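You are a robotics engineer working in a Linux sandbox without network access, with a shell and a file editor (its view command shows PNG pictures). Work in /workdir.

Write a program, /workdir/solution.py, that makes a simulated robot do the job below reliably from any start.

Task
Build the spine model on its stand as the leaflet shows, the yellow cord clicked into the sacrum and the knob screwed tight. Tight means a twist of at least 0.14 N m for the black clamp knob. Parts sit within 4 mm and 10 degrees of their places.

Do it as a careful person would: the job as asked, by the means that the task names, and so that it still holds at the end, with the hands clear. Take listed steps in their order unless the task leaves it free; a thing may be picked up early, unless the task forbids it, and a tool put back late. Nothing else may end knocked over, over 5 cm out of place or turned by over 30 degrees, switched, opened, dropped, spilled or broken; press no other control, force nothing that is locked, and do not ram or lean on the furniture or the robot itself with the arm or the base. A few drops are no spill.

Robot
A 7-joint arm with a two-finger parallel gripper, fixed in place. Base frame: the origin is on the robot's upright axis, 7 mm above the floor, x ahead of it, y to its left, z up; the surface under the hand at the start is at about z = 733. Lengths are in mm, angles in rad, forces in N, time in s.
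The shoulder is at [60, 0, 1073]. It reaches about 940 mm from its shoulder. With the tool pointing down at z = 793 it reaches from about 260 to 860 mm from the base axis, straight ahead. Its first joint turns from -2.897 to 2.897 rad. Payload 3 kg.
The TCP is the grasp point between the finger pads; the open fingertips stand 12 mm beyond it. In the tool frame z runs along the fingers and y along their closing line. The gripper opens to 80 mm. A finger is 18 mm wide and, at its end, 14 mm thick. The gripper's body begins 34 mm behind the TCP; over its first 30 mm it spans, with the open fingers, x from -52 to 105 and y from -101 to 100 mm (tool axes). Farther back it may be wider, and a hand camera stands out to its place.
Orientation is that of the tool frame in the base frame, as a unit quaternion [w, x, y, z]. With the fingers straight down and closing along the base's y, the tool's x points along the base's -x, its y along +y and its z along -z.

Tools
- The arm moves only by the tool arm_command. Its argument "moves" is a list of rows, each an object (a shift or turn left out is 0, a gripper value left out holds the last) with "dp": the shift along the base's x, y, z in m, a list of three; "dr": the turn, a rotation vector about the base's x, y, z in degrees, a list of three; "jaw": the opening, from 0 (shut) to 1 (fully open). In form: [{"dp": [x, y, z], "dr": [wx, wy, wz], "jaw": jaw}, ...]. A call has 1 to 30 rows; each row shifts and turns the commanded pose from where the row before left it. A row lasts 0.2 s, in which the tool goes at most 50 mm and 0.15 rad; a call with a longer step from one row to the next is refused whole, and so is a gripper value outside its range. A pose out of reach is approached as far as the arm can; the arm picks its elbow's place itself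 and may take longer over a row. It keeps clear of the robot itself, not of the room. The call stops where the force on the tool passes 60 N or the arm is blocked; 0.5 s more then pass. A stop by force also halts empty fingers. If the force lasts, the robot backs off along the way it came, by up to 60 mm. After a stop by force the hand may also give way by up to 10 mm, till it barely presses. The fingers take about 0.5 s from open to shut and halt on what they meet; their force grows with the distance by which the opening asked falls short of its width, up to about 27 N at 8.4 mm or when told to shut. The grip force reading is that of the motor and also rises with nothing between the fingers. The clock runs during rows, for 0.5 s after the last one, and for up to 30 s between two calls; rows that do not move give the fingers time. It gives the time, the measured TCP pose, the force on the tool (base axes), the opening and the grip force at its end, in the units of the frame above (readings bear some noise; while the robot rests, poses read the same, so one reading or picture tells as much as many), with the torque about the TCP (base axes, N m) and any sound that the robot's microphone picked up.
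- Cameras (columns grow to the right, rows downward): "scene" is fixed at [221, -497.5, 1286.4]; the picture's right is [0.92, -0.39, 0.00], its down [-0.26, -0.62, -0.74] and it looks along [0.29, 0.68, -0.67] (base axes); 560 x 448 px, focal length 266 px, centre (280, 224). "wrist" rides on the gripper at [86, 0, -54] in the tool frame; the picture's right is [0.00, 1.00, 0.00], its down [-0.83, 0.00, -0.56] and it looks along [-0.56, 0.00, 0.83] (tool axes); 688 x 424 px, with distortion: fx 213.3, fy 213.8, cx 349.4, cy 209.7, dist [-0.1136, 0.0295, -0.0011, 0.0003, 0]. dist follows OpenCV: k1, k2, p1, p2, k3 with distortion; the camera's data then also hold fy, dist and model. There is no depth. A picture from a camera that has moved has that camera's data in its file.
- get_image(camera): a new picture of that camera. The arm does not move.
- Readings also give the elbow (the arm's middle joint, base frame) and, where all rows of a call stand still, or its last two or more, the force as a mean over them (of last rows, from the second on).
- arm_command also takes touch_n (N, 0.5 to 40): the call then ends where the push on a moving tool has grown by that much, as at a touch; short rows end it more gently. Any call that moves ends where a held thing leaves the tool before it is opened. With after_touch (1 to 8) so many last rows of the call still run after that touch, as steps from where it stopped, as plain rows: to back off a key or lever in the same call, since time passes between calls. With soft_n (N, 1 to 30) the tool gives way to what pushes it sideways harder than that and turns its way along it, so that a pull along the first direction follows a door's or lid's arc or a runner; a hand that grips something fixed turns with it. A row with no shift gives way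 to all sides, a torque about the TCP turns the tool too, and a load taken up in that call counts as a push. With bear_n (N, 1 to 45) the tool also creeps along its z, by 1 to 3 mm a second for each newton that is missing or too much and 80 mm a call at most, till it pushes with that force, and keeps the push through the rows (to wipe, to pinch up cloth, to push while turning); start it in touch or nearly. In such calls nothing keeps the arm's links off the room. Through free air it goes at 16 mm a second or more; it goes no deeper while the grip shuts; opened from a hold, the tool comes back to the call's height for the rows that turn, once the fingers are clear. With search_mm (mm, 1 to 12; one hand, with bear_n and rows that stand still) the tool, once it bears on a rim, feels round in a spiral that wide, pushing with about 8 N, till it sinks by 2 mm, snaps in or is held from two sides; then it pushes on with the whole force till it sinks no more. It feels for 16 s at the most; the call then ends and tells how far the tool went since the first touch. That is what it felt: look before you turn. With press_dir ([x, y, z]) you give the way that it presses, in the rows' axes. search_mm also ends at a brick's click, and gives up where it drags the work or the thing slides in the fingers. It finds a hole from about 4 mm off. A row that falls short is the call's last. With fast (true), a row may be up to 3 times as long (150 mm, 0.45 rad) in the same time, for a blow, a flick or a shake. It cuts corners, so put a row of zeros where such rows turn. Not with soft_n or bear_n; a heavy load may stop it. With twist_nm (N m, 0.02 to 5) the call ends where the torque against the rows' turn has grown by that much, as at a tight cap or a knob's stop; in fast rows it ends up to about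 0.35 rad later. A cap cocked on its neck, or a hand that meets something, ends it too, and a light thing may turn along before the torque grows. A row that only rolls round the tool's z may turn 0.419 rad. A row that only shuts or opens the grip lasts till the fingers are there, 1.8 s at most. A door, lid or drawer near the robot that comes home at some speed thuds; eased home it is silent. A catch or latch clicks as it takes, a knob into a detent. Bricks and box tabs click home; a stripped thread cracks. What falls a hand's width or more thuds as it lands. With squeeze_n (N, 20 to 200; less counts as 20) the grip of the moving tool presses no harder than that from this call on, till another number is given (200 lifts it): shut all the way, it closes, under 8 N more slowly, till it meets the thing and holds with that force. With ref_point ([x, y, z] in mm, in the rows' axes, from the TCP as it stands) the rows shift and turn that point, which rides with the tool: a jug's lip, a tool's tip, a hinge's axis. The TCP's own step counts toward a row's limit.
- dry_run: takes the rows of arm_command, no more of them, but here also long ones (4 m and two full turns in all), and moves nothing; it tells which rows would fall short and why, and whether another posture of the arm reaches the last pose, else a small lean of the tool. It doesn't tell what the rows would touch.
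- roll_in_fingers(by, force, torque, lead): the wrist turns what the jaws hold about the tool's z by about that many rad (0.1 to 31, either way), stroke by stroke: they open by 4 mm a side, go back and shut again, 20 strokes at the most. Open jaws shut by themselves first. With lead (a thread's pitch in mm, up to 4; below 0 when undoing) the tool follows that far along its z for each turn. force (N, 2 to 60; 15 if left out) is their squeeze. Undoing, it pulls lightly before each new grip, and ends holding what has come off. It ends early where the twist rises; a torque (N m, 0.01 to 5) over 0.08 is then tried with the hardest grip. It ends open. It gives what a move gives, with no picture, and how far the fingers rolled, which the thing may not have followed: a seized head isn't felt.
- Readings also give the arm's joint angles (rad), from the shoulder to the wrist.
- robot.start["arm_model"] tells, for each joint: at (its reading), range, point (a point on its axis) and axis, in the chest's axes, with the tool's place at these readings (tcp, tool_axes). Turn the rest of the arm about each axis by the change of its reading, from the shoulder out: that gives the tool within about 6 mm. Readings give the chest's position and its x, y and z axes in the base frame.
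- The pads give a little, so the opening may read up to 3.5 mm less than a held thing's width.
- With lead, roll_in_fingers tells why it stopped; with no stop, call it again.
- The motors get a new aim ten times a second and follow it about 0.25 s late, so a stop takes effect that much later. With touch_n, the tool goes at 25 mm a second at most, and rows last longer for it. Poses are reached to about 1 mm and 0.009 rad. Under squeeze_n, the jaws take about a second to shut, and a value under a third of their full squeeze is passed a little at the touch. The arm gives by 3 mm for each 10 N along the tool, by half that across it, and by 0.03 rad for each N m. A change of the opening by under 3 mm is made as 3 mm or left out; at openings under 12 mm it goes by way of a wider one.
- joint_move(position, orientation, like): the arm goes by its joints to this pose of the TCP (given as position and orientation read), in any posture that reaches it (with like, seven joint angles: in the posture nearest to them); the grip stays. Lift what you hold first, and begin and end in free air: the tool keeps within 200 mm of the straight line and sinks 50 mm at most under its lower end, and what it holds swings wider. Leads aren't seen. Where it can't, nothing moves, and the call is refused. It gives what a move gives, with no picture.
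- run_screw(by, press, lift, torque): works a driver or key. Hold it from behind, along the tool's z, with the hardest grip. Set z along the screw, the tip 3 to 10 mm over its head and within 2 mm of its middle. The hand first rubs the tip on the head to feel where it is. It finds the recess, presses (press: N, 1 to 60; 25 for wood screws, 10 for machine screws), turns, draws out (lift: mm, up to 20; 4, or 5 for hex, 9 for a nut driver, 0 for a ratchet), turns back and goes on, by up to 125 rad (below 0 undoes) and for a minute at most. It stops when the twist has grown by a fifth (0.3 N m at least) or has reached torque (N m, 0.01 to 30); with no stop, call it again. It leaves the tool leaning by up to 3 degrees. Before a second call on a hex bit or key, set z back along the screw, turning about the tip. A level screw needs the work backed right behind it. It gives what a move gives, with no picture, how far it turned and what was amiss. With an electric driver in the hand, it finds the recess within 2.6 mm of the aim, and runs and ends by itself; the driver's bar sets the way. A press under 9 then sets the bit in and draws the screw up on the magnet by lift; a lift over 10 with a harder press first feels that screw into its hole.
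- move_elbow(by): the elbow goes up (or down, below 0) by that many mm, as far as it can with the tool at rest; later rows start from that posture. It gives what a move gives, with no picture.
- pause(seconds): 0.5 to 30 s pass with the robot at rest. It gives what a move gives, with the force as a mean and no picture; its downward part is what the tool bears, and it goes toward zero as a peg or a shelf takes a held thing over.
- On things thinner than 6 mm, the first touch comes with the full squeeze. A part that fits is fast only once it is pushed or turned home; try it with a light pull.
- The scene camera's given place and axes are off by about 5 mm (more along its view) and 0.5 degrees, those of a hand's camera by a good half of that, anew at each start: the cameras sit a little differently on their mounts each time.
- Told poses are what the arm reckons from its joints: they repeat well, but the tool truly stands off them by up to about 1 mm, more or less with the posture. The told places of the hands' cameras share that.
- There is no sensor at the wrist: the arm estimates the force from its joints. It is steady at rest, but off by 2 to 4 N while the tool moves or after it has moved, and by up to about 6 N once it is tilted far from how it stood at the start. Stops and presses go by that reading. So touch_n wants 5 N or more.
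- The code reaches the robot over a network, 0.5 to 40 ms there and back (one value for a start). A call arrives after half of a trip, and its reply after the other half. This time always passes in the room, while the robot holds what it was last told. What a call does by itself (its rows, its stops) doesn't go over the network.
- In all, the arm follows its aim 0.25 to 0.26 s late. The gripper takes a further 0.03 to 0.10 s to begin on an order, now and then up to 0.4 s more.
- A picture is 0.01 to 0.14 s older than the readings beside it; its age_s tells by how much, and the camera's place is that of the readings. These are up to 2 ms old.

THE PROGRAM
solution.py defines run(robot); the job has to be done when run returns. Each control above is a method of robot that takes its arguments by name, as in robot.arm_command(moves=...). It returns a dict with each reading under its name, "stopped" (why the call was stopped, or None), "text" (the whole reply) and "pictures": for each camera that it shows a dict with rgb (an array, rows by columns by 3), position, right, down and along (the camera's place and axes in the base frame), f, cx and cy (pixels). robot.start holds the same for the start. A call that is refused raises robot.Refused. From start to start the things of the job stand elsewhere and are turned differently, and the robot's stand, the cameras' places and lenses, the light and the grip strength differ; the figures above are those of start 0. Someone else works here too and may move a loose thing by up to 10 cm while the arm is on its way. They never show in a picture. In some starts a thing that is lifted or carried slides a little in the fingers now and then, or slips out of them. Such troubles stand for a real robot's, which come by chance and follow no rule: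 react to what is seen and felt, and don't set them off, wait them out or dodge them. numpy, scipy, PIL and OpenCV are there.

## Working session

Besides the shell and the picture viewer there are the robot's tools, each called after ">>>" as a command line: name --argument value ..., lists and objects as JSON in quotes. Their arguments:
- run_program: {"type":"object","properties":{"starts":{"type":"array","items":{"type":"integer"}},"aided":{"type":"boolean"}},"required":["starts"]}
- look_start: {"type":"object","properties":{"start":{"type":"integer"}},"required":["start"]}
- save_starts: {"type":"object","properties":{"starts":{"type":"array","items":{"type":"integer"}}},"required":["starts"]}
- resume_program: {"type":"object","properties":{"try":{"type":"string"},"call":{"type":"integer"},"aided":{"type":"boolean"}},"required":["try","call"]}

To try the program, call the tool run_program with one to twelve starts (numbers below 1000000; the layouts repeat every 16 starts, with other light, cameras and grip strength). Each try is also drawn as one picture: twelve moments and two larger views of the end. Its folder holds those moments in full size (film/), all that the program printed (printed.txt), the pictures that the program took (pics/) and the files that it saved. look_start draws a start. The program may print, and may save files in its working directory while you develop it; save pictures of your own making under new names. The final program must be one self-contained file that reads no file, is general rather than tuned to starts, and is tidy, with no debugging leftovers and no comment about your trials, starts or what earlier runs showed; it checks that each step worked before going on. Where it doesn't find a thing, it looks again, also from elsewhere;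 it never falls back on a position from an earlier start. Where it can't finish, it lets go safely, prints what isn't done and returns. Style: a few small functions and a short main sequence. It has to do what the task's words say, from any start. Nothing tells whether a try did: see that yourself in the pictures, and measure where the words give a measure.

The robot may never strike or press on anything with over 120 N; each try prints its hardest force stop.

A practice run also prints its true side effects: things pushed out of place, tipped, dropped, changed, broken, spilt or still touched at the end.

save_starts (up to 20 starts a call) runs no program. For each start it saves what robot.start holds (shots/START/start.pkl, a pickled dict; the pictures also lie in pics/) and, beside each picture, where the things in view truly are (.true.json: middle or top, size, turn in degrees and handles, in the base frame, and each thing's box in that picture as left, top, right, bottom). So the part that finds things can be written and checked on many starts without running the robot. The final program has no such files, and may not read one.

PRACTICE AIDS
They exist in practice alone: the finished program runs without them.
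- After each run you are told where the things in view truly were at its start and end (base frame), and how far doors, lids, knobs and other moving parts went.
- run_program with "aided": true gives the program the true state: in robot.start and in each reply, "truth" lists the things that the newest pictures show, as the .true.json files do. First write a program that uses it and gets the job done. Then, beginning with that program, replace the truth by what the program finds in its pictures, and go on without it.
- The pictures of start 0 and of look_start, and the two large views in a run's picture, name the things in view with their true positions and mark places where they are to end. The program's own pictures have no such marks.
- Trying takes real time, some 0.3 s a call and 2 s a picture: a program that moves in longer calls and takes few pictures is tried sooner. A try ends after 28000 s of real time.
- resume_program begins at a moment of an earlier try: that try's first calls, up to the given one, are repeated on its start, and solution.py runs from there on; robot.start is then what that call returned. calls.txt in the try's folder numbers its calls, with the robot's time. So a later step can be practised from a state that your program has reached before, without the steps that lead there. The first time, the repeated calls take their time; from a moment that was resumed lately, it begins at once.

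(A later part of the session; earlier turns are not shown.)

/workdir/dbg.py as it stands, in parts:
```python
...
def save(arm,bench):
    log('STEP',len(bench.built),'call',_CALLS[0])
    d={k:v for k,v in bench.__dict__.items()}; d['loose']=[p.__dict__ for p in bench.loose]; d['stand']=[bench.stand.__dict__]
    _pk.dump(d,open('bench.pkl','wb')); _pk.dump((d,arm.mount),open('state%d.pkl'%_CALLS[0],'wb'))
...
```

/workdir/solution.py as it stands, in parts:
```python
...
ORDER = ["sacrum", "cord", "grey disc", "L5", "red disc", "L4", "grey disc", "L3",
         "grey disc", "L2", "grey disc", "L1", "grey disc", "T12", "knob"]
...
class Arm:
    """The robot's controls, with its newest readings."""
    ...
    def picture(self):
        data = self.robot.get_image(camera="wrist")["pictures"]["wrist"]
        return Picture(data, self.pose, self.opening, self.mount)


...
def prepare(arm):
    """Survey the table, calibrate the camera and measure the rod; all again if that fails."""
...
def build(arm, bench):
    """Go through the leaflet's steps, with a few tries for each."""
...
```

```bash
cd /workdir && cat src/j_fit.py main.py dbg.py x9.py tp.py
```

```text
# ---------------------------------------------------------------- building

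def feed(arm, bench, hold, goal, step=2.0, push=10, slack=3.0):
    """Lower the held part to a goal; where it catches, try a little to each side in turn."""
    mouth = hold.in_tool(UP * -length_of(bench, hold.part.name))
    axis, twists = place(goal, mouth), (0,) if hold.part.kind in TURNS else (3, -3, 0)
    for offset, twist in zip([*circle(6) * 0.9, *circle(12) * 1.9, 0], cycle(twists)):
        arm.shift(UP * (goal[2, 3] - arm.pose[2, 3]), step, touch_n=push)
        short = arm.pose[2, 3] - goal[2, 3]
        log('feed', hold.part.name, round(short, 1), arm.reply['force'], bool(arm.reply['stopped']))
        check_grip(arm, hold)
        if short < slack:
            return
        arm.shift(UP * 3)
        arm.settle(upright(axis + offset + UP * (short + 3), twist) @ shifted(goal, -axis), mouth, rounds=2)
    raise Trouble(f"the {hold.part.name} did not go on")


def lean_to(arm, lean):
    """Lean the hand while the rod keeps the part upright, so that it turns between the pads."""
    angle = lean - lean_of(arm.pose)
    count = 1 + int(abs(angle) / 3)
    arm.send([{"dr": (arm.pose[:3, 1] * angle / count).tolist()}] * count,
             ref_point=(arm.pose[:3, 2] * PAD).tolist())


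def thread(arm, bench, hold):
    """Put a part over the rod and guide it down to its seat."""
    seat, top = hold.to_goal.poses[0], hold.to_goal.poses[-4]
    feed(arm, bench, hold, shifted(arm.pose, UP * (top[2, 3] - arm.pose[2, 3])))
    if seat is not top:
        if lean_of(top) > GUIDE_LEAN + 1:
            lean_to(arm, GUIDE_LEAN - 3)
            lean_to(arm, GUIDE_LEAN)    # coming back frees the part, which has cocked on the rod
        steps, ok = arm.chain.follow(arm.joints[None], np.array([hold.to_goal.poses[4::-1]]))
        log('model', ok, steps[0, -1], arm.chain.clearance(steps[0], bench.posts(), []))
        feed(arm, bench, hold, shifted(arm.pose, UP * (seat[2, 3] - arm.pose[2, 3])), 5, 16, 5)
        log('real ', ok, arm.joints, 'gap', round(place(arm.pose, UP * PAD)[2] - place(hold.grip, UP * PAD)[2] - bench.height(hold.part.name) - bench.stack_top(), 1))
    let_go(arm, hold)


def plug_cord(arm, bench, hold):
    """Push the cord down into the sacrum till it is heard to click."""
    level, arm.sounds = hold.to_goal.poses[0][2, 3], ""
    feed(arm, bench, hold, shifted(arm.pose, UP * -15), 1.5, 8, 5)
    arm.shift(UP * (level + 4 - arm.pose[2, 3]), 2, touch_n=15)
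    while "snap" not in arm.sounds and "click" not in arm.sounds:
        if arm.reply["force"][2] > 50 or arm.pose[2, 3] < level - 22:
            raise Trouble("the cord did not click in")
        arm.shift(UP * -3, 1)
    let_go(arm, hold)


def screw_knob(arm, bench, hold):
    """Run the knob down its thread till the twist tells that it is tight."""
    feed(arm, bench, hold, shifted(arm.pose, UP * (hold.to_goal.poses[0][2, 3] - arm.pose[2, 3])), 1.5, 8, 5.5)
    arm.load = []
    for _ in range(6):
        reply = arm.note(arm.robot.roll_in_fingers(by=24, force=20, torque=KNOB_TWIST, lead=1.0))
        log('knob', reply["stopped"], reply["fingers rolled"], arm.pose[2, 3] - bench.stack_top() - bench.height("knob"))
        if "twist" in (reply["stopped"] or ""):
            return
    raise Trouble("the knob did not come tight")


def draw_back(arm, hold):
    """Take the hand off the stand the way it came, with the part if that is still held."""
    top, above = hold.to_goal.poses[-4], hold.to_goal.poses[-2]
    if not arm.load:
        arm.jaws(hold.opening(6))
    if abs(lean_of(arm.pose) - lean_of(top)) > 4:
        arm.shift(UP * (leaned(top, lean_of(arm.pose) - lean_of(top))[2, 3] - arm.pose[2, 3]), 5 if arm.load else 25)
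        lean_to(arm, lean_of(top))
    arm.shift(UP * (above[2, 3] - arm.pose[2, 3]), 5 if arm.load else 20)


def inspect(arm, bench, name):
    top = np.append(bench.tip[:2], bench.stack_top())
    if name == "cord":
        guess = bench.socket + UP * 202 * bench.scale
        measure_cord(arm, bench, guess, 150)
    elif name == "sacrum":
        pictures = look_round(arm, bench, bench.tip, 4)
        guess = place(upright(top, bench.stand.yaw), [0, CORD_OFFSET * bench.scale, 0])
        holes = [find_hole(picture, guess, 4, 5.6 * bench.scale) for picture in pictures]
        log('socket', guess, holes)
        bench.socket = np.mean([hole for hole in holes if hole is not None] or [guess], 0)


def put_on(arm, bench, hold):
    """Bring the held part to the stand and fit it."""
    name = hold.part.name
    travel(arm, bench, hold.to_goal)
    arm.picture()
    check_grip(arm, hold)
    try:
        arm.settle(shifted(entry_pose(bench, name) @ hold.grip, UP * 5), hold.in_tool(UP * -length_of(bench, name)))
        {"cord": plug_cord, "knob": screw_knob}.get(name, thread)(arm, bench, hold)
        log('seated', name); arm.picture()
        bench.built.append(name)
    finally:
        draw_back(arm, hold)
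    inspect(arm, bench, name)


def fit(arm, bench, name):
    """Do one step of the leaflet; a part that lies badly for it is only brought nearer."""
    part = find(arm, bench, name)
    posts = bench.posts(without=part)
    direct = plan_fitting(arm, bench, part, posts)
    hold = direct or plan_fetching(arm, bench, part, posts)
    if not hold:
        raise Trouble(f"the {name} is out of reach")
    try:
        pick_up(arm, bench, hold)
        if direct:
            put_on(arm, bench, hold)
        else:
            put_down(arm, bench, hold, hold.to_goal)
    finally:
        if arm.load:
            put_down(arm, bench, hold, hold.to_part)


def build(arm, bench):
    """Go through the leaflet's steps, with a few tries for each."""
    for step, name in enumerate(ORDER):
        for _ in range(6):
            save(arm, bench)
            try:
                fit(arm, bench, name)
            except Trouble as trouble:
                print(f"Trying again: {trouble}.")
                log('TROUBLE', trouble)
            if len(bench.built) > step:
                break
        else:
            raise Trouble(f"the {name} could not be fitted")


def run(robot):
    arm, bench = Arm(robot), None
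    try:
        bench = prepare(arm)
        build(arm, bench)
        rise(arm, bench)
        print("The spine model is built.")
    except (Trouble, robot.Refused) as trouble:
        print(f"Stopped: {trouble}. Not done: {', '.join(ORDER[len(bench.built) if bench else 0:])}.")


import pickle as _pk, time as _tm
np.set_printoptions(precision=2,suppress=True,linewidth=220)
_CALLS=[-1]; _PICS=[]; _LOG=open('log.txt','w'); _T0=_tm.time(); _TRUTH={}
def log(*a): print(*a,file=_LOG,flush=True)
def _picture(self):
    _CALLS[0]+=1
    o=self.robot.get_image(camera="wrist"); data=o["pictures"]["wrist"]; _TRUTH['t']=o.get('truth')
    _PICS.append(dict(data={k:v for k,v in data.items() if k!='rgb'},tool=self.pose,opening=self.opening,mount=self.mount.copy(),truth=o.get('truth')))
    _pk.dump(_PICS,open('pics.pkl','wb')); log('   pic',len(_PICS)-1)
    p=Picture(data,self.pose,self.opening,self.mount); p.n=len(_PICS)-1
    return p
Arm.picture=_picture
_note=Arm.note
def _n(self,r):
    _CALLS[0]+=1
    _note(self,r)
    extra={k:(v if not isinstance(v,str) else v[:70]) for k,v in r.items() if k not in('time','position','force','moment','gripper_width','finger_force','stopped','text','pictures','truth','orientation','joint angles','elbow','chest position','chest axes','arm_model','mean force') and not k.startswith('joints')}
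    log("   >",_CALLS[0],r["time"],'(%d)'%(_tm.time()-_T0),r['position'],'F',r['force'],'Mz',r['moment'][2],'w',r['gripper_width'],'q',self.joints,extra or '')
    return r
Arm.note=_n
def save(arm,bench):
    log('STEP',len(bench.built),'call',_CALLS[0])
    d={k:v for k,v in bench.__dict__.items()}; d['loose']=[p.__dict__ for p in bench.loose]; d['stand']=[bench.stand.__dict__]
    _pk.dump(d,open('bench.pkl','wb')); _pk.dump((d,arm.mount),open('state%d.pkl'%_CALLS[0],'wb'))
def restore(robot,run,call):
    arm=Arm(robot); d,m=_pk.load(open(f'/workdir/runs/{run}/state{call}.pkl','rb')); arm.mount[:]=m; _CALLS[0]=call
    d['loose']=[Part(**p) for p in d['loose']]; d['stand']=Part(**d['stand'][0]); return arm,Bench(**d)
def run(robot):
    arm, bench = Arm(robot), None
    try:
        bench = prepare(arm)
        build(arm, bench)
    except (Trouble, robot.Refused) as trouble:
        print(f"Stopped: {trouble}. Not done: {', '.join(ORDER[len(bench.built) if bench else 0:])}.")
    arm.picture()
_build=build
def build(arm,bench):
    ORDER.pop(); _build(arm,bench); save(arm,bench)
# offline planner check from the truth
from base import *
log=lambda *a:None
NAMES={'red tipped':'L5','orange tipped':'L4','green tipped':'L3','blue tipped':'L2','purple tipped':'L1','black tipped':'T12','grey spinal':'grey disc','red spinal':'red disc','model sacrum':'sacrum','yellow spinal':'cord','black clamp':'knob','model stand':'stand'}
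def short(n): return NAMES.get(' '.join(n.split()[:2]))
def things(L):
    out=[]
    for f in glob.glob('shots/*/pics/*.true.json'):
        if int(f.split('/')[1])%16!=L: continue
        d=json.load(open(f)); d=d if isinstance(d,list) else d['things']
        for t in d:
            if short(t['name']) and all(apart(t['centre'],o['centre'])>20 for o in out): out.append(t)
    return out
def truth_bench(L,pull=0):
    T=things(L); st=[t for t in T if t['name']=='model stand'][0]; s=st['size'][2]/294; z=st['foot_top_z'][0]
    b=Bench(None,z,s,outline=np.array([[250,-700],[1100,-700],[1100,900],[250,900]],np.float32))
    for t in T:
        n=short(t['name']); k=kind_of(n); off={'stand':-10,'sacrum':-11.3,'vertebra':-22}.get(k,0)*s
        p=Part(n,place(upright([*t['centre'][:2],z+b.height(n)],t['yaw']),[0,off,0]),t['yaw'])
        if n=='stand': b.stand=p; p.at+=p.pose[:3,1]*pull; b.tip=np.append(p.at[:2],z+294*s)
        else: b.loose.append(p)
    b.socket=place(b.stand.pose,np.array([0,28,50])*s); b.cord_top=b.socket+UP*202*s
    return b
class A: pass
if __name__=='__main__':
  for L in map(int,sys.argv[1:]):
    b=truth_bench(L%100,L//100); L%=100; arm=A(); arm.chain=Chain(START(L)); out=[]; t0=time.time()
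    for n in ORDER:
        ps=[p for p in b.loose if p.name==n]
        if not ps: out.append(n+':?'); b.built.append(n); continue
        p=min(ps,key=lambda p:apart(p.at,b.stand.at)); posts=b.posts(p); h=plan_fitting(arm,b,p,posts); tag=''
        if not h:
            f=plan_fetching(arm,b,p,posts); tag='F' if f else 'NOFETCH'
            if f:
                tag+='%dw%d'%(round(lean_of(f.grip)),f.width/b.scale); q=f.to_goal.poses[0]@np.linalg.inv(f.grip); p.at,p.yaw=q[:3,3],bearing(q[:3,0]); h=plan_fitting(arm,b,p,posts)
        if h:
            gap=place(h.to_goal.poses[0],UP*PAD)[2]-place(h.grip,UP*PAD)[2]-b.height(n)-b.stack_top()
            tag+='%s%s(%.0f,%.0f)'%('l%d'%round(lean_of(h.grip)) if abs(h.grip[2,0])>.01 else '','g%d'%gap if gap>7 and n!='cord' else '',h.to_part.cost,h.to_goal.cost)
        out.append(n[:2]+':'+tag)
        if not h: break
        b.loose.remove(p); b.built.append(n)
        if n=='cord': b.loose.append(Part('holder',p.at))
    print(L,'%ds'%(time.time()-t0),' '.join(out),flush=True)
```

```bash
cd /workdir && cat src/c_vis.py
```

```text
# ---------------------------------------------------------------- pictures

class Picture:
    """A hand camera picture in log colours: red over green, blue over green, brightness."""

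    def __init__(self, data, tool, opening, mount):
        self.data, self.tool, self.mount = data, tool, mount
        axes = np.array([data["right"], data["down"], data["along"]], float).T
        self.told = pose_of(data["position"], axes)
        rgb = cv2.GaussianBlur(np.asarray(data["rgb"], np.float32), (0, 0), 0.6)
        self.grey = rgb.mean(-1)
        red, green, blue = np.log(rgb + 4).transpose(2, 0, 1)
        self.colour = np.dstack([red - green, blue - green, (red + green + blue) / 3])
        self.rgb = rgb
        self.free = self.not_hand(opening)

    @property
    def camera(self):
        """The camera's pose, corrected by the error of its mount as far as it is known."""
        return self.told @ self.mount

    def not_hand(self, opening):
        mask = np.ones(self.grey.shape, np.float32)
        mask[int(self.project(place(self.tool, [20, 0, -31]))[1]):] = 0
        for side in (-1, 1):
            corners = [(x, side * (opening / 2 + out), z) for x in (-13, 13)
                       for out, z in ((-2, 15), (19, 15), (36, -15), (36, -34), (-2, -34))]
            outline = cv2.convexHull(self.project(place(self.tool, corners)).astype(np.int32))
            cv2.fillConvexPoly(mask, outline, 0)
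        return mask

    def project(self, points):
        camera, data = self.camera, self.data
        local = (np.asarray(points, float) - camera[:3, 3]) @ camera[:3, :3]
        x, y = np.moveaxis(np.clip(local[..., :2] / np.maximum(local[..., 2:], 1), -4, 4), -1, 0)
        k1, k2, p1, p2, k3 = data.get("dist", np.zeros(5))
        r2 = x * x + y * y
        gain = 1 + r2 * (k1 + r2 * (k2 + r2 * k3))
        u = x * gain + 2 * p1 * x * y + p2 * (r2 + 2 * x * x)
        v = y * gain + 2 * p2 * x * y + p1 * (r2 + 2 * y * y)
        return np.stack([data["f"] * u + data["cx"], data.get("fy", data["f"]) * v + data["cy"]], -1)

    def sample(self, image, points):
        """An image's values at rows of points in the room, and which of those are in view."""
        pixels = self.project(points).astype(np.float32)
        values = cv2.remap(image, pixels, None, cv2.INTER_CUBIC, borderMode=cv2.BORDER_REPLICATE)
        return values, cv2.remap(self.free, pixels, None, cv2.INTER_NEAREST) > 0


class Grid:
    """A level square of points, to look at pictures from straight above."""

    def __init__(self, centre, half, step):
        self.step = step
        ticks = np.arange(-round(half / step), round(half / step) + 1) * step
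        x, y = np.meshgrid(ticks, ticks)
        self.points = np.dstack([x, y, 0 * x]) + centre
        self.radius = np.hypot(x, y)

    def merge(self, pictures, images):
        """The mean of one image per picture, in favour of the steepest views."""
        total, weights = 0.0, 1e-9
        for picture, image in zip(pictures, images):
            values, seen = picture.sample(image.astype(np.float32), self.points)
            weight = seen * np.abs(unit(picture.camera[:3, 3] - self.points)[..., 2]) ** 8
            total, weights = total + values * weight, weights + weight
        return total / weights

    def ring_mean(self, values, inner, outer):
        """At each point, the mean of the values between two distances from it."""
        distance = Grid(np.zeros(3), outer, self.step).radius
        ring = (distance >= inner) & (distance < outer)
        return cv2.filter2D(values, -1, ring / ring.sum())


def colour_mask(picture, table, name):
    """Where a picture has the named colour; colours are judged against the table's."""
    red, blue, light = (picture.colour - table).transpose(2, 0, 1)
    tinted = np.hypot(cv2.blur(red, (3, 3)), cv2.blur(blue, (3, 3))) > 0.085
    if name == "table":
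        return ~tinted
    bare = (~tinted * picture.free).astype(np.float32)
    light = light - (cv2.blur(light * bare, (121, 121)) + 1e-3 * np.median(light)) / (
        cv2.blur(bare, (121, 121)) + 1e-3)
    masks = {"bone": (red > 0.12) & (red < 0.5) & (red - blue > 0.07) & (blue > -0.3) & (light > -0.12),
             "grey": (blue > 0.065) & (blue - red > 0.02) & (light > -0.12),
             "red": (red > 0.55) & (blue > -0.3),
             "yellow": (blue < -0.4) & (red > 0.12) & (red < 0.6),
             "dark": (light < -0.15) & (red + blue - light > 0.35) & (red < 0.4)}
    return masks[name]


def filled(mask, area):
    """The mask without its holes of less than that many cells."""
    labels, _ = ndimage.label(~mask)
    return mask | (np.bincount(labels.ravel()) < area)[labels]


def largest(mask):
    labels, count = ndimage.label(mask)
    if not count:
        raise Trouble("the pictures do not show what was looked for")
    return labels == 1 + np.argmax(np.bincount(labels.ravel())[1:])


def blobs(grid, mask):
    """Middle, inner radius and area of each patch that is thicker than a bone's spurs."""
    depth = ndimage.distance_transform_edt(filled(mask, 170 / grid.step ** 2)) * grid.step
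    labels, count = ndimage.label(ndimage.distance_transform_edt(depth < 9) * grid.step < 9)
    for label in range(1, count + 1 if depth.max() >= 9 else 0):
        inside = labels == label
        radius = depth[inside].max()
        core = inside & (depth > radius - 2.5)
        yield grid.points[core].mean(0), radius, inside.sum() * grid.step ** 2


def find_hole(picture, guess, reach, radius=3.7):
    """The middle of the dark hole in a level face near the guess, or None."""
    grid = Grid(guess, reach + radius + 6, 0.25)
    grey, seen = picture.sample(picture.grey, grid.points)
    inner = grid.ring_mean(grey, 0, radius - 0.7)
    outer, square = (grid.ring_mean(image, radius + 1, radius + 4) for image in (grey, grey ** 2))
    score = (outer - inner - np.sqrt(np.maximum(square - outer ** 2, 0))) / (outer + 1)
    best = np.unravel_index(np.argmax(score * seen * (grid.radius <= reach)), score.shape)
    if score[best] < 0.08 or not seen[best] or grid.radius[best] > reach:
        return None
    darkness = np.clip(((outer[best] - grey) / (outer[best] - inner[best]) - 0.3) / 0.3, 0, 1)
    centre = grid.points[best]
    for _ in range(3):
        weight = darkness * (np.linalg.norm(grid.points - centre, axis=-1) < radius + 1.3)
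        centre = np.tensordot(weight, grid.points, 2) / weight.sum()
    return centre


def edge_profiles(picture, points, normals, offsets):
    """How sharply the colour changes at these offsets across an outline; 0 where hidden."""
    lines = points[:, None] + normals[:, None] * np.asarray(offsets)[:, None]
    per_mm = np.linalg.norm(picture.project(points + normals) - picture.project(points), axis=-1)
    half = (normals * 0.7 / np.maximum(per_mm, 0.1)[:, None])[:, None]
    (inner, seen), (outer, also) = (picture.sample(picture.rgb, lines + s * half) for s in (-1, 1))
    return np.linalg.norm(inner - outer, axis=-1) * (seen & also).all(1, keepdims=True)


def outline_score(pictures, model, values):
    """How much of an edge there is, on average, along a model's outline."""
    return np.mean([np.sqrt(edge_profiles(picture, *model(values, picture), [0.0])).mean()
                    for picture in pictures])


def fit_outline(pictures, model, values, free, reaches=(3.0, 1.5, 1.0)):
    """Adjust the free values till the model's outline lies on the edges in the pictures.

    Returns the values and the share of the visible outline that found its edge."""
    values = np.array(values, float)

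    def changed(numbers):
        trial = values.copy()
        trial[free] = numbers
        return trial

    def misses(numbers):
        return np.concatenate([
            ((picture.project(model(changed(numbers), picture)[0]) - pixels) * across).sum(1)[found]
            for picture, (pixels, across, found, _) in zip(pictures, edges)])

    for reach in reaches:
        edges = [nearest_edges(picture, *model(values, picture), reach) for picture in pictures]
        if sum(found.sum() for _, _, found, _ in edges) < 12:
            return values, 0.0
        result = least_squares(misses, values[free], loss="cauchy", f_scale=0.4, x_scale="jac",
                               max_nfev=12)
        values = changed(result.x)
    return values, (np.abs(result.fun) < 0.8).sum() / sum(seen.sum() for *_, seen in edges)


def nearest_edges(picture, points, normals, reach):
    """The strongest edge across each point of an outline, as pixels and pixel normals."""
    pixel_size = np.linalg.norm(points - picture.camera[:3, 3], axis=1).min() / picture.data["f"]
    offsets = np.linspace(-1, 1, 41) * max(reach, 1.5 * pixel_size)
    profiles = ndimage.gaussian_filter1d(edge_profiles(picture, points, normals, offsets), 1.5)
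    best, seen = profiles.argmax(1), profiles.max(1) > 0
    found = (profiles.max(1) > 4) & (best > 0) & (best < len(offsets) - 1)
    along = np.gradient(picture.project(points), axis=0)
    return (picture.project(points + normals * offsets[best, None]),
            unit(along[:, ::-1] * [1, -1]), found, seen)


def flat_model(points, normals, height=0.0):
    """A level outline, its near side that much lower; values: x, y, z, yaw and scale."""
    def model(values, picture):
        pose = upright(values[:3], values[3])
        rim, outward = place(pose, points * values[4]), normals @ pose[:3, :3].T
        near = ((picture.camera[:3, 3] - rim) * outward).sum(1) > 0
        return rim - np.outer(near, UP) * height * values[4], outward
    return model


def oval_model(name):
    """A part's top face; of the black knob only the silhouette shows."""
    wide, deep = OVAL[name]
    return flat_model(circle(72) * [wide, deep, 0], unit(circle(72) * [deep, wide, 0]),
                      HEIGHT[name] if name == "knob" else 0.0)


def plate_model():
    """The stand's rounded plate, about the foot of its rod."""
    rim = circle(120) * 110
    core = np.clip(rim, [-50, -45, 0], [50, 45, 0])
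    return flat_model(core + 25 * unit(rim - core) + [0, 10, 0], unit(rim - core), 13.0)


def pole_model(radius, depths):
    """A pole's end and its flanks at these depths; values: its tip, and its two slopes."""
    def model(values, picture):
        axis = values[:3] - np.outer(depths, [values[3], values[4], 1.0])
        facing = turn("z", bearing(values[:3] - picture.camera[:3, 3]) - 90)
        side, end = np.tile(facing[:, 0], (len(depths), 1)), circle(24)[2:11] @ facing.T
        return (np.vstack([axis[::-1] + radius * side, values[:3] + 2.5 * end, axis - radius * side]),
                np.vstack([side, end, -side]))
    return model


def best_fit(pictures, model, trials):
    return max(map(np.array, trials), key=lambda values: outline_score(pictures, model, values))


def fit_pole(pictures, guess, radius, depths, free):
    """The tip and slopes of the pole that ends near the guess, and the share of edges found."""
    model, end = pole_model(radius, depths), pole_model(radius, [])
    values = best_fit(pictures, model, ([*at, 0, 0] for at in Grid(guess, 8, 0.8).points.reshape(-1, 3)))
    values, _ = fit_outline(pictures, model, values, free, (1.5, 1.0))
    levels = np.arange(-7, 12.1, 0.25)
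    scores = np.array([outline_score(pictures, end, values + [0, 0, z, 0, 0]) for z in levels])
    values[2] += levels[np.argmax(scores[:-20] - np.maximum(scores[10:-10], scores[20:]))]
    return fit_outline(pictures, model, values, free, (0.8,))
```

```bash
cd /workdir && cat src/g_survey.py src/h_find.py; cat base.py rep.py lg.sh ty.py; ls runs | tail -40
```

```text
# ---------------------------------------------------------------- looking round

TABLE_MIDDLE, TABLE_HALF = (550, 0), 950  # the square that is searched


def overview(arm, height, radius):
    """Pictures of the whole table from high above, and the table's colour."""
    def shoot(azimuth):
        pose = hand_pose(turn("z", azimuth) @ [radius, 0, 0] + [*arm.chain.shoulder[:2], height], azimuth, 12)
        if not arm.swing(pose, arm.chain.postures(pose, [0])[0]):
            raise Trouble("the arm was stopped while looking round")
        return arm.picture()

    def is_table(picture, azimuth, distance):
        spot = turn("z", azimuth) @ [distance, 0, 0] + [*arm.chain.shoulder[:2], height - 390]
        bare, seen = picture.sample(colour_mask(picture, colour, "table").astype(np.float32),
                                    Grid(spot, 80, 8).points)
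        return (bare * seen).sum() > 0.3 * seen.sum()

    arm.shift(UP * max(height - arm.pose[2, 3], 0))
    pictures = [arm.picture(), shoot(0)]
    colour = np.median(pictures[1].colour[30:250, 170:520].reshape(-1, 3), axis=0)
    for side in (-1, 1):
        pictures.append(shoot(side * 20))
        for azimuth in (side * 40, side * 60):
            if not any(is_table(pictures[-1], azimuth + side * 15, radius + more) for more in (0, 200)):
                break
            pictures.append(shoot(azimuth))
    return pictures, colour


def survey(arm, radius):
    """Find the table, the stand and every part, roughly."""
    guess = arm.chain.shoulder[2] - 333
    pictures, colour = overview(arm, guess + 390, radius)
    bench = Bench(colour, guess)
    map_table(bench, pictures, Grid([*TABLE_MIDDLE, bench.z], 1300, 4.0))
    set_stand(bench, find_stand(bench, pictures, TABLE_MIDDLE, TABLE_HALF, [0, 1, 2, 3, 4]))
    list_parts(bench, pictures)
    kinds, needed = [part.kind for part in bench.loose], [kind_of(name) for name in ORDER]
    missing = sorted({kind for kind in needed if kinds.count(kind) < needed.count(kind)})
    if "cord" in missing or len(kinds) < len(needed) - 2:
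        raise Trouble("could not make out every " + ", ".join(missing))
    return bench, pictures


def list_parts(bench, pictures):
    """Note all loose parts that the pictures show."""
    cord = "cord" not in bench.built and find_cord(bench, pictures, TABLE_MIDDLE, TABLE_HALF)
    bench.loose = [cord] if cord else [part for part in bench.loose if part.name in ("cord", "holder")]
    spotted = spot_parts(bench, pictures, TABLE_MIDDLE, TABLE_HALF)
    spotted += filter(None, [find_knob(bench, pictures, TABLE_MIDDLE, TABLE_HALF)])
    bench.loose += filter(None, (locate_in(bench, pictures, part) for part in spotted))
    log('parts', [p.name for p in bench.loose])


def set_stand(bench, values):
    bench.stand, bench.scale = Part("stand", values[:3], values[3]), values[4]
    bench.z = values[2] - bench.height("stand")
    bench.tip = np.append(values[:2], bench.z + ROD_HEIGHT * bench.scale)
    for part in bench.loose:
        part.at[2] = bench.z + bench.height(part.name)


def calibrate(arm, bench, pictures):
    """Look at a disc from all sides, then find the camera's true place from the holes seen."""
    discs = [part for part in bench.loose if part.kind == "disc"]
    tall = [bench.stand] + [part for part in bench.loose if part.name == "cord"]
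    disc = max(discs, key=lambda d: min(240, *(apart(d.at, t.at) for t in tall))
               - 0.5 * abs(apart(d.at, arm.chain.shoulder) - 480))
    azimuth = bearing(disc.at - arm.chain.shoulder)
    for yaw, lean in ((-95, 0), (-5, 0), (0, 30), (90, 0), (170, 0)):
        pictures.append(look_from(arm, bench, (
            hand_pose(disc.at + UP * height, azimuth + yaw + aside, lean)
            for height in (45, 80) for aside in (0, 20, -20))))
    pictures[:] = filter(None, pictures)
    for reach in (8.0, 2.5):
        adjust_mount(arm.mount, bench, pictures, reach)
    close = [p for p in pictures if np.linalg.norm(p.camera[:3, 3] - disc.at) < 220]
    holes = [find_hole(picture, disc.at, 2, 3.7 * bench.scale) for picture in close]
    log('disc', disc, bench.z, [h if h is None else h - disc.at for h in holes])
    if sum(hole is not None for hole in holes) < max(len(close) - 1, 3):
        raise Trouble("the disc that was looked at has been moved")
    set_stand(bench, find_stand(bench, pictures, bench.stand.at, 200, [0, 1, 3, 4]))


def adjust_mount(mount, bench, pictures, reach):
    """Fit the mount's error and the holes' places so that all sightings agree."""
    parts = [part for part in bench.loose if part.kind in ("disc", "vertebra", "sacrum")]
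    sightings = []
    for picture in pictures:
        holes = [(index, find_hole(picture, part.at, reach, 3.7 * bench.scale))
                 for index, part in enumerate(parts) if views_of([picture], part.at, 10, 0.6)]
        holes = [(index, hole) for index, hole in holes if hole is not None]
        if holes:
            indices, points = map(np.array, zip(*holes))
            doubt = np.hypot(0.2, 60 / np.linalg.norm(points - picture.camera[:3, 3], axis=1))
            sightings.append((picture, indices, picture.project(points), doubt[:, None]))
    before = np.array([part.at for part in parts])
    doubts = np.ravel([(15, 15, bench.height(part.name) / 20) for part in parts])

    def misses(numbers):
        mount[:] = pose_of(numbers[:3], Rotation.from_rotvec(numbers[3:6] / 500).as_matrix())
        points = before + numbers[6:].reshape(-1, 3)
        return np.concatenate([((picture.project(points[indices]) - pixels) / doubt).ravel()
                               for picture, indices, pixels, doubt in sightings]
                              + [numbers[:6] / 3, numbers[6:] / doubts])

    result = least_squares(misses, np.zeros(6 + before.size), loss="soft_l1", max_nfev=30)
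    if np.median(np.abs(misses(result.x))) > 2:
        raise Trouble("the pictures do not agree with each other")
    for part, at in zip(parts, before + result.x[6:].reshape(-1, 3)):
        part.at = at


def feel_height(arm, bench, point):
    """The true height of a surface that is believed to be at a point, by the shut fingertips."""
    arm.jaws(0)
    azimuth = bearing(point - arm.chain.shoulder)
    pose = go_to(arm, bench, (hand_pose(point + UP * 40, azimuth + yaw) for yaw in (0, 45, -45, 90, -90, 135)))
    if pose is None or arm.line(shifted(pose, UP * -52), 1.8, touch_n=7):
        raise Trouble("nothing was felt where the pictures showed it")
    height = arm.pose[2, 3] - 12
    arm.line(pose)
    arm.jaws(80)
    log('felt', point, height)
    return height


def measure_rod(arm, bench):
    """Feel the rod's height, which gives the kit's scale, and see where exactly it stands."""
    scale = (feel_height(arm, bench, bench.tip) - bench.z) / ROD_HEIGHT
    set_stand(bench, np.array([*bench.tip[:2], bench.z + HEIGHT["stand"] * scale, bench.stand.yaw, scale]))
    pictures = look_round(arm, bench, bench.tip, 4)
    plate = find_stand(bench, pictures, bench.stand.at, 240, [0, 1, 3])
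    rod, share = fit_pole(pictures, [*plate[:2], bench.tip[2]], ROD_RADIUS * scale, np.arange(3, 60, 1.5), [0, 1])
    log('rod', plate, bench.tip, rod, share)
    if apart(plate, bench.tip) > 15:
        raise Trouble("the stand has been moved")
    if share > 0.3 and apart(rod, plate) < 3.5:
        plate[:2] = rod[:2]
    set_stand(bench, plate)


def prepare(arm):
    """Survey the table, calibrate the camera and measure the rod; all again if that fails."""
    for radius in (600, 560, 640, 500, 600):
        bench, arm.mount = None, np.eye(4)
        try:
            bench, pictures = survey(arm, radius)
            spot = free_spots(arm, bench, bench.posts(), bench.stand.at)[0]
            level = feel_height(arm, bench, spot) + bench.height("stand")
            set_stand(bench, np.array([*bench.stand.at[:2], level, bench.stand.yaw, bench.scale]))
            calibrate(arm, bench, pictures)
            measure_rod(arm, bench)
            return bench
        except Trouble as trouble:
            print(f"Looking again: {trouble}.")
            if bench:
                rise(arm, bench)
    raise Trouble("the kit could not be made out")


def measure_cord(arm, bench, guess, length):
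    """The top of the upright cord near the guess, or None."""
    pictures = look_round(arm, bench, guess, 3)
    values, share = fit_pole(pictures, guess, CORD_RADIUS * bench.scale, np.geomspace(16, length, 30), [0, 1, 3, 4])
    log('cord', guess, values[:3], values[3:] * 230, share)
    yellow = [picture.sample(colour_mask(picture, bench.colour, "yellow") * 1.0,
                             [values[:3] - np.outer(range(5, 60), UP)])[0].mean() for picture in pictures]
    return values[:3] if share > 0.5 and np.mean(yellow) > 0.4 else None


def look_at(arm, bench, part):
    """Look closely at a part and note its exact pose; tells whether it is there."""
    if part.name == "cord":
        top = measure_cord(arm, bench, part.at, 170)
        found = top is not None and Part("cord", top)
    else:
        picture = look_from(arm, bench, over(arm, part.at, (130, 200, 300, 400)))
        found = picture and locate(bench, picture, part, 12)
    log('look_at', part, found)
    if found:
        part.name, part.at, part.yaw = found.name, found.at, found.yaw
    return bool(found)


def search(arm, bench, radius):
    """Look over the whole table again, and note where the loose things are now."""
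    rise(arm, bench)
    pictures, _ = overview(arm, bench.z + 390, radius)
    list_parts(bench, pictures)
    bones = [part for part in bench.loose if part.kind == "vertebra"]
    if {part.name for part in bones} != set(VERTEBRAE) - set(bench.built):
        for part in bones:
            look_at(arm, bench, part)


def find(arm, bench, name):
    """The nearest loose part of that name, freshly measured."""
    for radius in (600, 540, 640, 500):
        parts = [part for part in bench.loose if part.name == name]
        part = min(parts, key=lambda p: apart(p.at, bench.stand.at), default=None)
        if not part or not look_at(arm, bench, part):
            search(arm, bench, radius)
        elif part.name == name:
            return part
    raise Trouble(f"the {name} was not found")


import glob,sys,time,pickle,json
exec(''.join(open(f).read() for f in sorted(glob.glob('src/*.py'))))
from mont import mont
np.set_printoptions(precision=2,suppress=True,linewidth=220)
def START(n): return pickle.load(open(f'shots/{n}/start.pkl','rb'))
def RUN(r):
    d=f'runs/{r}'; meta=pickle.load(open(d+'/pics.pkl','rb')); fs=sorted(glob.glob(d+'/pics/*wrist.png'),key=lambda f:int(f.split('/')[-1].split('_')[0]))[-len(meta):]
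    mount=meta[-1]['mount'].copy(); pics=[]
    for k,(m,f) in enumerate(zip(meta,fs)):
        data=dict(m['data']); data['rgb']=cv2.imread(f)[:,:,::-1]
        p=Picture(data,m['tool'],m['opening'],mount); p.n=k; p.truth=m['truth']; p.file=f; pics.append(p)
    return pics
def BENCH(r):
    d=pickle.load(open(f'runs/{r}/bench.pkl','rb')); d['loose']=[Part(**p) for p in d['loose']]; d['stand']=Part(**d['stand'][0]); return Bench(**d)
def bgr(p): return np.ascontiguousarray(np.asarray(p.data['rgb'])[:,:,::-1])
def log(*a): print(*a)
def rep(f,*pairs):
    f='src/'+f+'.py'; s=open(f).read()
    for a,b in zip(pairs[::2],pairs[1::2]):
        assert s.count(a)==1,(f,s.count(a),a[:60]); s=s.replace(a,b)
    open(f,'w').write(s)
def fn(f,name,text):
    "replace a top-level def/class"
    import re
    f='src/'+f+'.py'; s=open(f).read()
    m=re.search(r'^(def|class) '+name+r'\b.*?(?=^\S|\Z)',s,re.S|re.M); assert m,name
    s=s[:m.start()]+(text.strip('\n')+'\n\n\n' if text.strip() else '')+s[m.end():]; open(f,'w').write(s)
#!/bin/bash
# lg.sh run [regex]
grep -v '^   ' runs/$1/log.txt | grep -E "${2:-.}" | sed -E 's/Part\(name=//g; s/np.float64//g; s/at=array//g; s/array//g; s/([0-9]\.[0-9]{2})[0-9]+/\1/g; s/ +/ /g; s/[()]//g'
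from tp import *
def table(r,every=True):
    meta=pickle.load(open(f'runs/{r}/pics.pkl','rb')); last=None; known={}
    for k,m in enumerate(meta):
        T=m['truth'] or []; st=[t for t in T if t['name']=='model stand']
        if not st: continue
        st=st[0]
        for t in T:
            n=short(t['name'])
            if n and n not in('stand','cord') and apart(t['centre'],st['centre'])<30 and t['foot_top_z'][0]<st['foot_top_z'][1]-5:
                known[np.abs((t['foot_top_z'][0]-st['foot_top_z'][0])/(st['size'][2]/294)-np.cumsum([16,50]+[10,26]*6)).argmin()]=n[:2]+':%d'%wrap(t['yaw']-st['yaw'],180 if 'disc' in n else 360)+('t%d'%t['tilt'] if t['tilt'] else '')
        s=' '.join(known[i] for i in sorted(known))
        if s!=last and every: print(k,s)
        last=s
    if not every: print(r,last)
if __name__=='__main__':
    for r in sys.argv[1:]: table(r,len(sys.argv)==2)
002_start1
003_start1
004_start1
005_start1
006_start1
008_start0
008_start3
010_start0
010_start3
011_start3
012_start13
013_start13
014_start13
015_start0
015_start1
015_start2
015_start3
015_start4
015_start5
016_start0
016_start1
016_start10
016_start11
016_start12
016_start14
016_start2
016_start3
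016_start6
016_start7
016_start8
016_start9
017_start5
018_start5
019_start5
020_start5
```

View /workdir/start0/pics/000_scene.png

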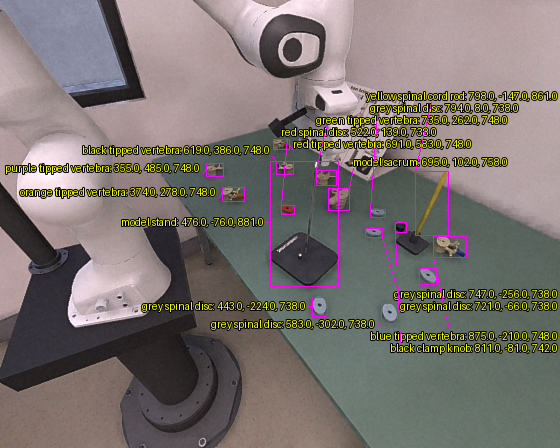

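```bash
cd /workdir && cat > x12.py <<'E'
def run(robot):
    arm, bench = Arm(robot), None
    try:
        bench = prepare(arm)
        build(arm, bench)
        save(arm,bench)
    except (Trouble, robot.Refused) as trouble:
        print(f"Stopped: {trouble}. Not done: {', '.join(ORDER[len(bench.built) if bench else 0:])}.")
    arm.picture()
E
cat src/*.py dbg.py x12.py > solution.py && python -c "import solution" && rm -f log.txt
```

```text
(no output)
```

>>> run_program --starts '[5,0]' --aided true

```text
start 5: the program ran to its end; ended at 1075 s after 624 calls; force stops 0; side effects: none; picture: runs/021_start5/film.png
truly, at the start (base frame, mm): model stand middle [710.0, -41.0, 896.0], turned -68.0 degrees; model sacrum middle [594.0, 190.0, 768.0], turned 97.0 degrees; grey spinal disc middle [571.0, -495.0, 747.0], turned 128.0 degrees; red tipped vertebra middle [699.0, 441.0, 758.0], turned 87.0 degrees; red spinal disc middle [520.0, -139.0, 747.0], turned -175.0 degrees; orange tipped vertebra middle [462.0, 213.0, 758.0], turned 41.0 degrees; grey spinal disc middle [408.0, -152.0, 747.0], turned -171.0 degrees; green tipped vertebra middle [724.0, 281.0, 758.0], turned -148.0 degrees; grey spinal disc middle [467.0, -215.0, 747.0], turned -141.0 degrees; blue tipped vertebra middle [639.0, -218.0, 758.0], turned -60.0 degrees; grey spinal disc middle [667.0, -438.0, 747.0], turned 15.0 degrees; purple tipped vertebra middle [777.0, 154.0, 758.0], turned -94.0 degrees; grey spinal disc middle [835.0, -413.0, 747.0], turned 122.0 degrees; black tipped vertebra middle [446.0, 19.0, 758.0], turned -14.0 degrees; yellow spinal cord rod middle [749.0, -282.0, 875.0], turned 5.0 degrees; black clamp knob middle [690.0, -350.0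, 751.0], turned -65.0 degrees
truly, at the end (base frame, mm): model stand middle [710.0, -41.0, 896.0], turned -68.0 degrees; model sacrum middle [711.0, -40.0, 784.0], turned -68.0 degrees; grey spinal disc middle [699.0, -45.0, 1004.0], turned -67.0 degrees; red tipped vertebra middle [721.0, -37.0, 837.0], turned -68.0 degrees; orange tipped vertebra middle [720.0, -34.0, 875.0], turned -63.0 degrees; grey spinal disc middle [699.0, -45.0, 891.0], turned 108.0 degrees; green tipped vertebra middle [720.0, -34.0, 912.0], turned -62.0 degrees; blue tipped vertebra middle [721.0, -35.0, 950.0], turned -64.0 degrees; grey spinal disc middle [699.0, -45.0, 966.0], turned -71.0 degrees; purple tipped vertebra middle [722.0, -38.0, 988.0], turned -73.0 degrees; grey spinal disc middle [699.0, -45.0, 929.0], turned 112.0 degrees; black tipped vertebra middle [723.0, -36.0, 1026.0], turned -68.0 degrees; yellow spinal cord rod middle [726.0, -34.0, 902.0], turned -61.0 degrees; black clamp knob middle [700.0, -45.0, 1047.0], turned -162.0 degrees
Trying again: the grey disc has been moved.

start 0: the program ran to its end; ended at 1203 s after 730 calls; force stops 0; side effects: none; picture: runs/021_start0/film.png
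truly, at the start (base frame, mm): model stand middle [476.0, -76.0, 881.0], turned 113.0 degrees; model sacrum middle [695.0, 102.0, 758.0], turned 25.0 degrees; grey spinal disc middle [583.0, -302.0, 738.0], turned 54.0 degrees; red tipped vertebra middle [691.0, 583.0, 748.0], turned -140.0 degrees; red spinal disc middle [522.0, 139.0, 738.0], turned 126.0 degrees; orange tipped vertebra middle [374.0, 278.0, 748.0], turned -131.0 degrees; grey spinal disc middle [747.0, -256.0, 738.0], turned 84.0 degrees; green tipped vertebra middle [735.0, 262.0, 748.0], turned -48.0 degrees; grey spinal disc middle [443.0, -224.0, 738.0], turned -115.0 degrees; blue tipped vertebra middle [875.0, -210.0, 748.0], turned -152.0 degrees; grey spinal disc middle [721.0, -66.0, 738.0], turned 148.0 degrees; purple tipped vertebra middle [355.0, 485.0, 748.0], turned -48.0 degrees; grey spinal disc middle [794.0, 8.0, 738.0], turned -26.0 degrees; black tipped vertebra middle [619.0, 386.0, 748.0], turned 32.0 degrees; yellow spinal cord rod middle [798.0, -147.0, 861.0], turned 13.0 degrees; black clamp knob middle [811.0, -81.0, 742.0], turned -99.0 degrees
truly, at the end (base frame, mm): model stand middle [472.0, -75.0, 881.0], turned 100.0 degrees; model sacrum middle [469.0, -76.0, 774.0], turned 101.0 degrees; grey spinal disc middle [482.0, -74.0, 913.0], turned 102.0 degrees; red tipped vertebra middle [459.0, -78.0, 825.0], turned 102.0 degrees; orange tipped vertebra middle [459.0, -77.0, 861.0], turned 99.0 degrees; grey spinal disc middle [482.0, -73.0, 986.0], turned 103.0 degrees; green tipped vertebra middle [459.0, -77.0, 897.0], turned 99.0 degrees; blue tipped vertebra middle [460.0, -78.0, 934.0], turned 102.0 degrees; purple tipped vertebra middle [459.0,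 -77.0, 970.0], turned 100.0 degrees; grey spinal disc middle [482.0, -73.0, 949.0], turned -82.0 degrees; black tipped vertebra middle [460.0, -79.0, 1006.0], turned 105.0 degrees; yellow spinal cord rod middle [453.0, -79.0, 887.0], turned 113.0 degrees; black clamp knob middle [482.0, -73.0, 1027.0], turned -136.0 degrees
Trying again: the fingers did not close on the L5.
Trying again: the grey disc has been moved.
```

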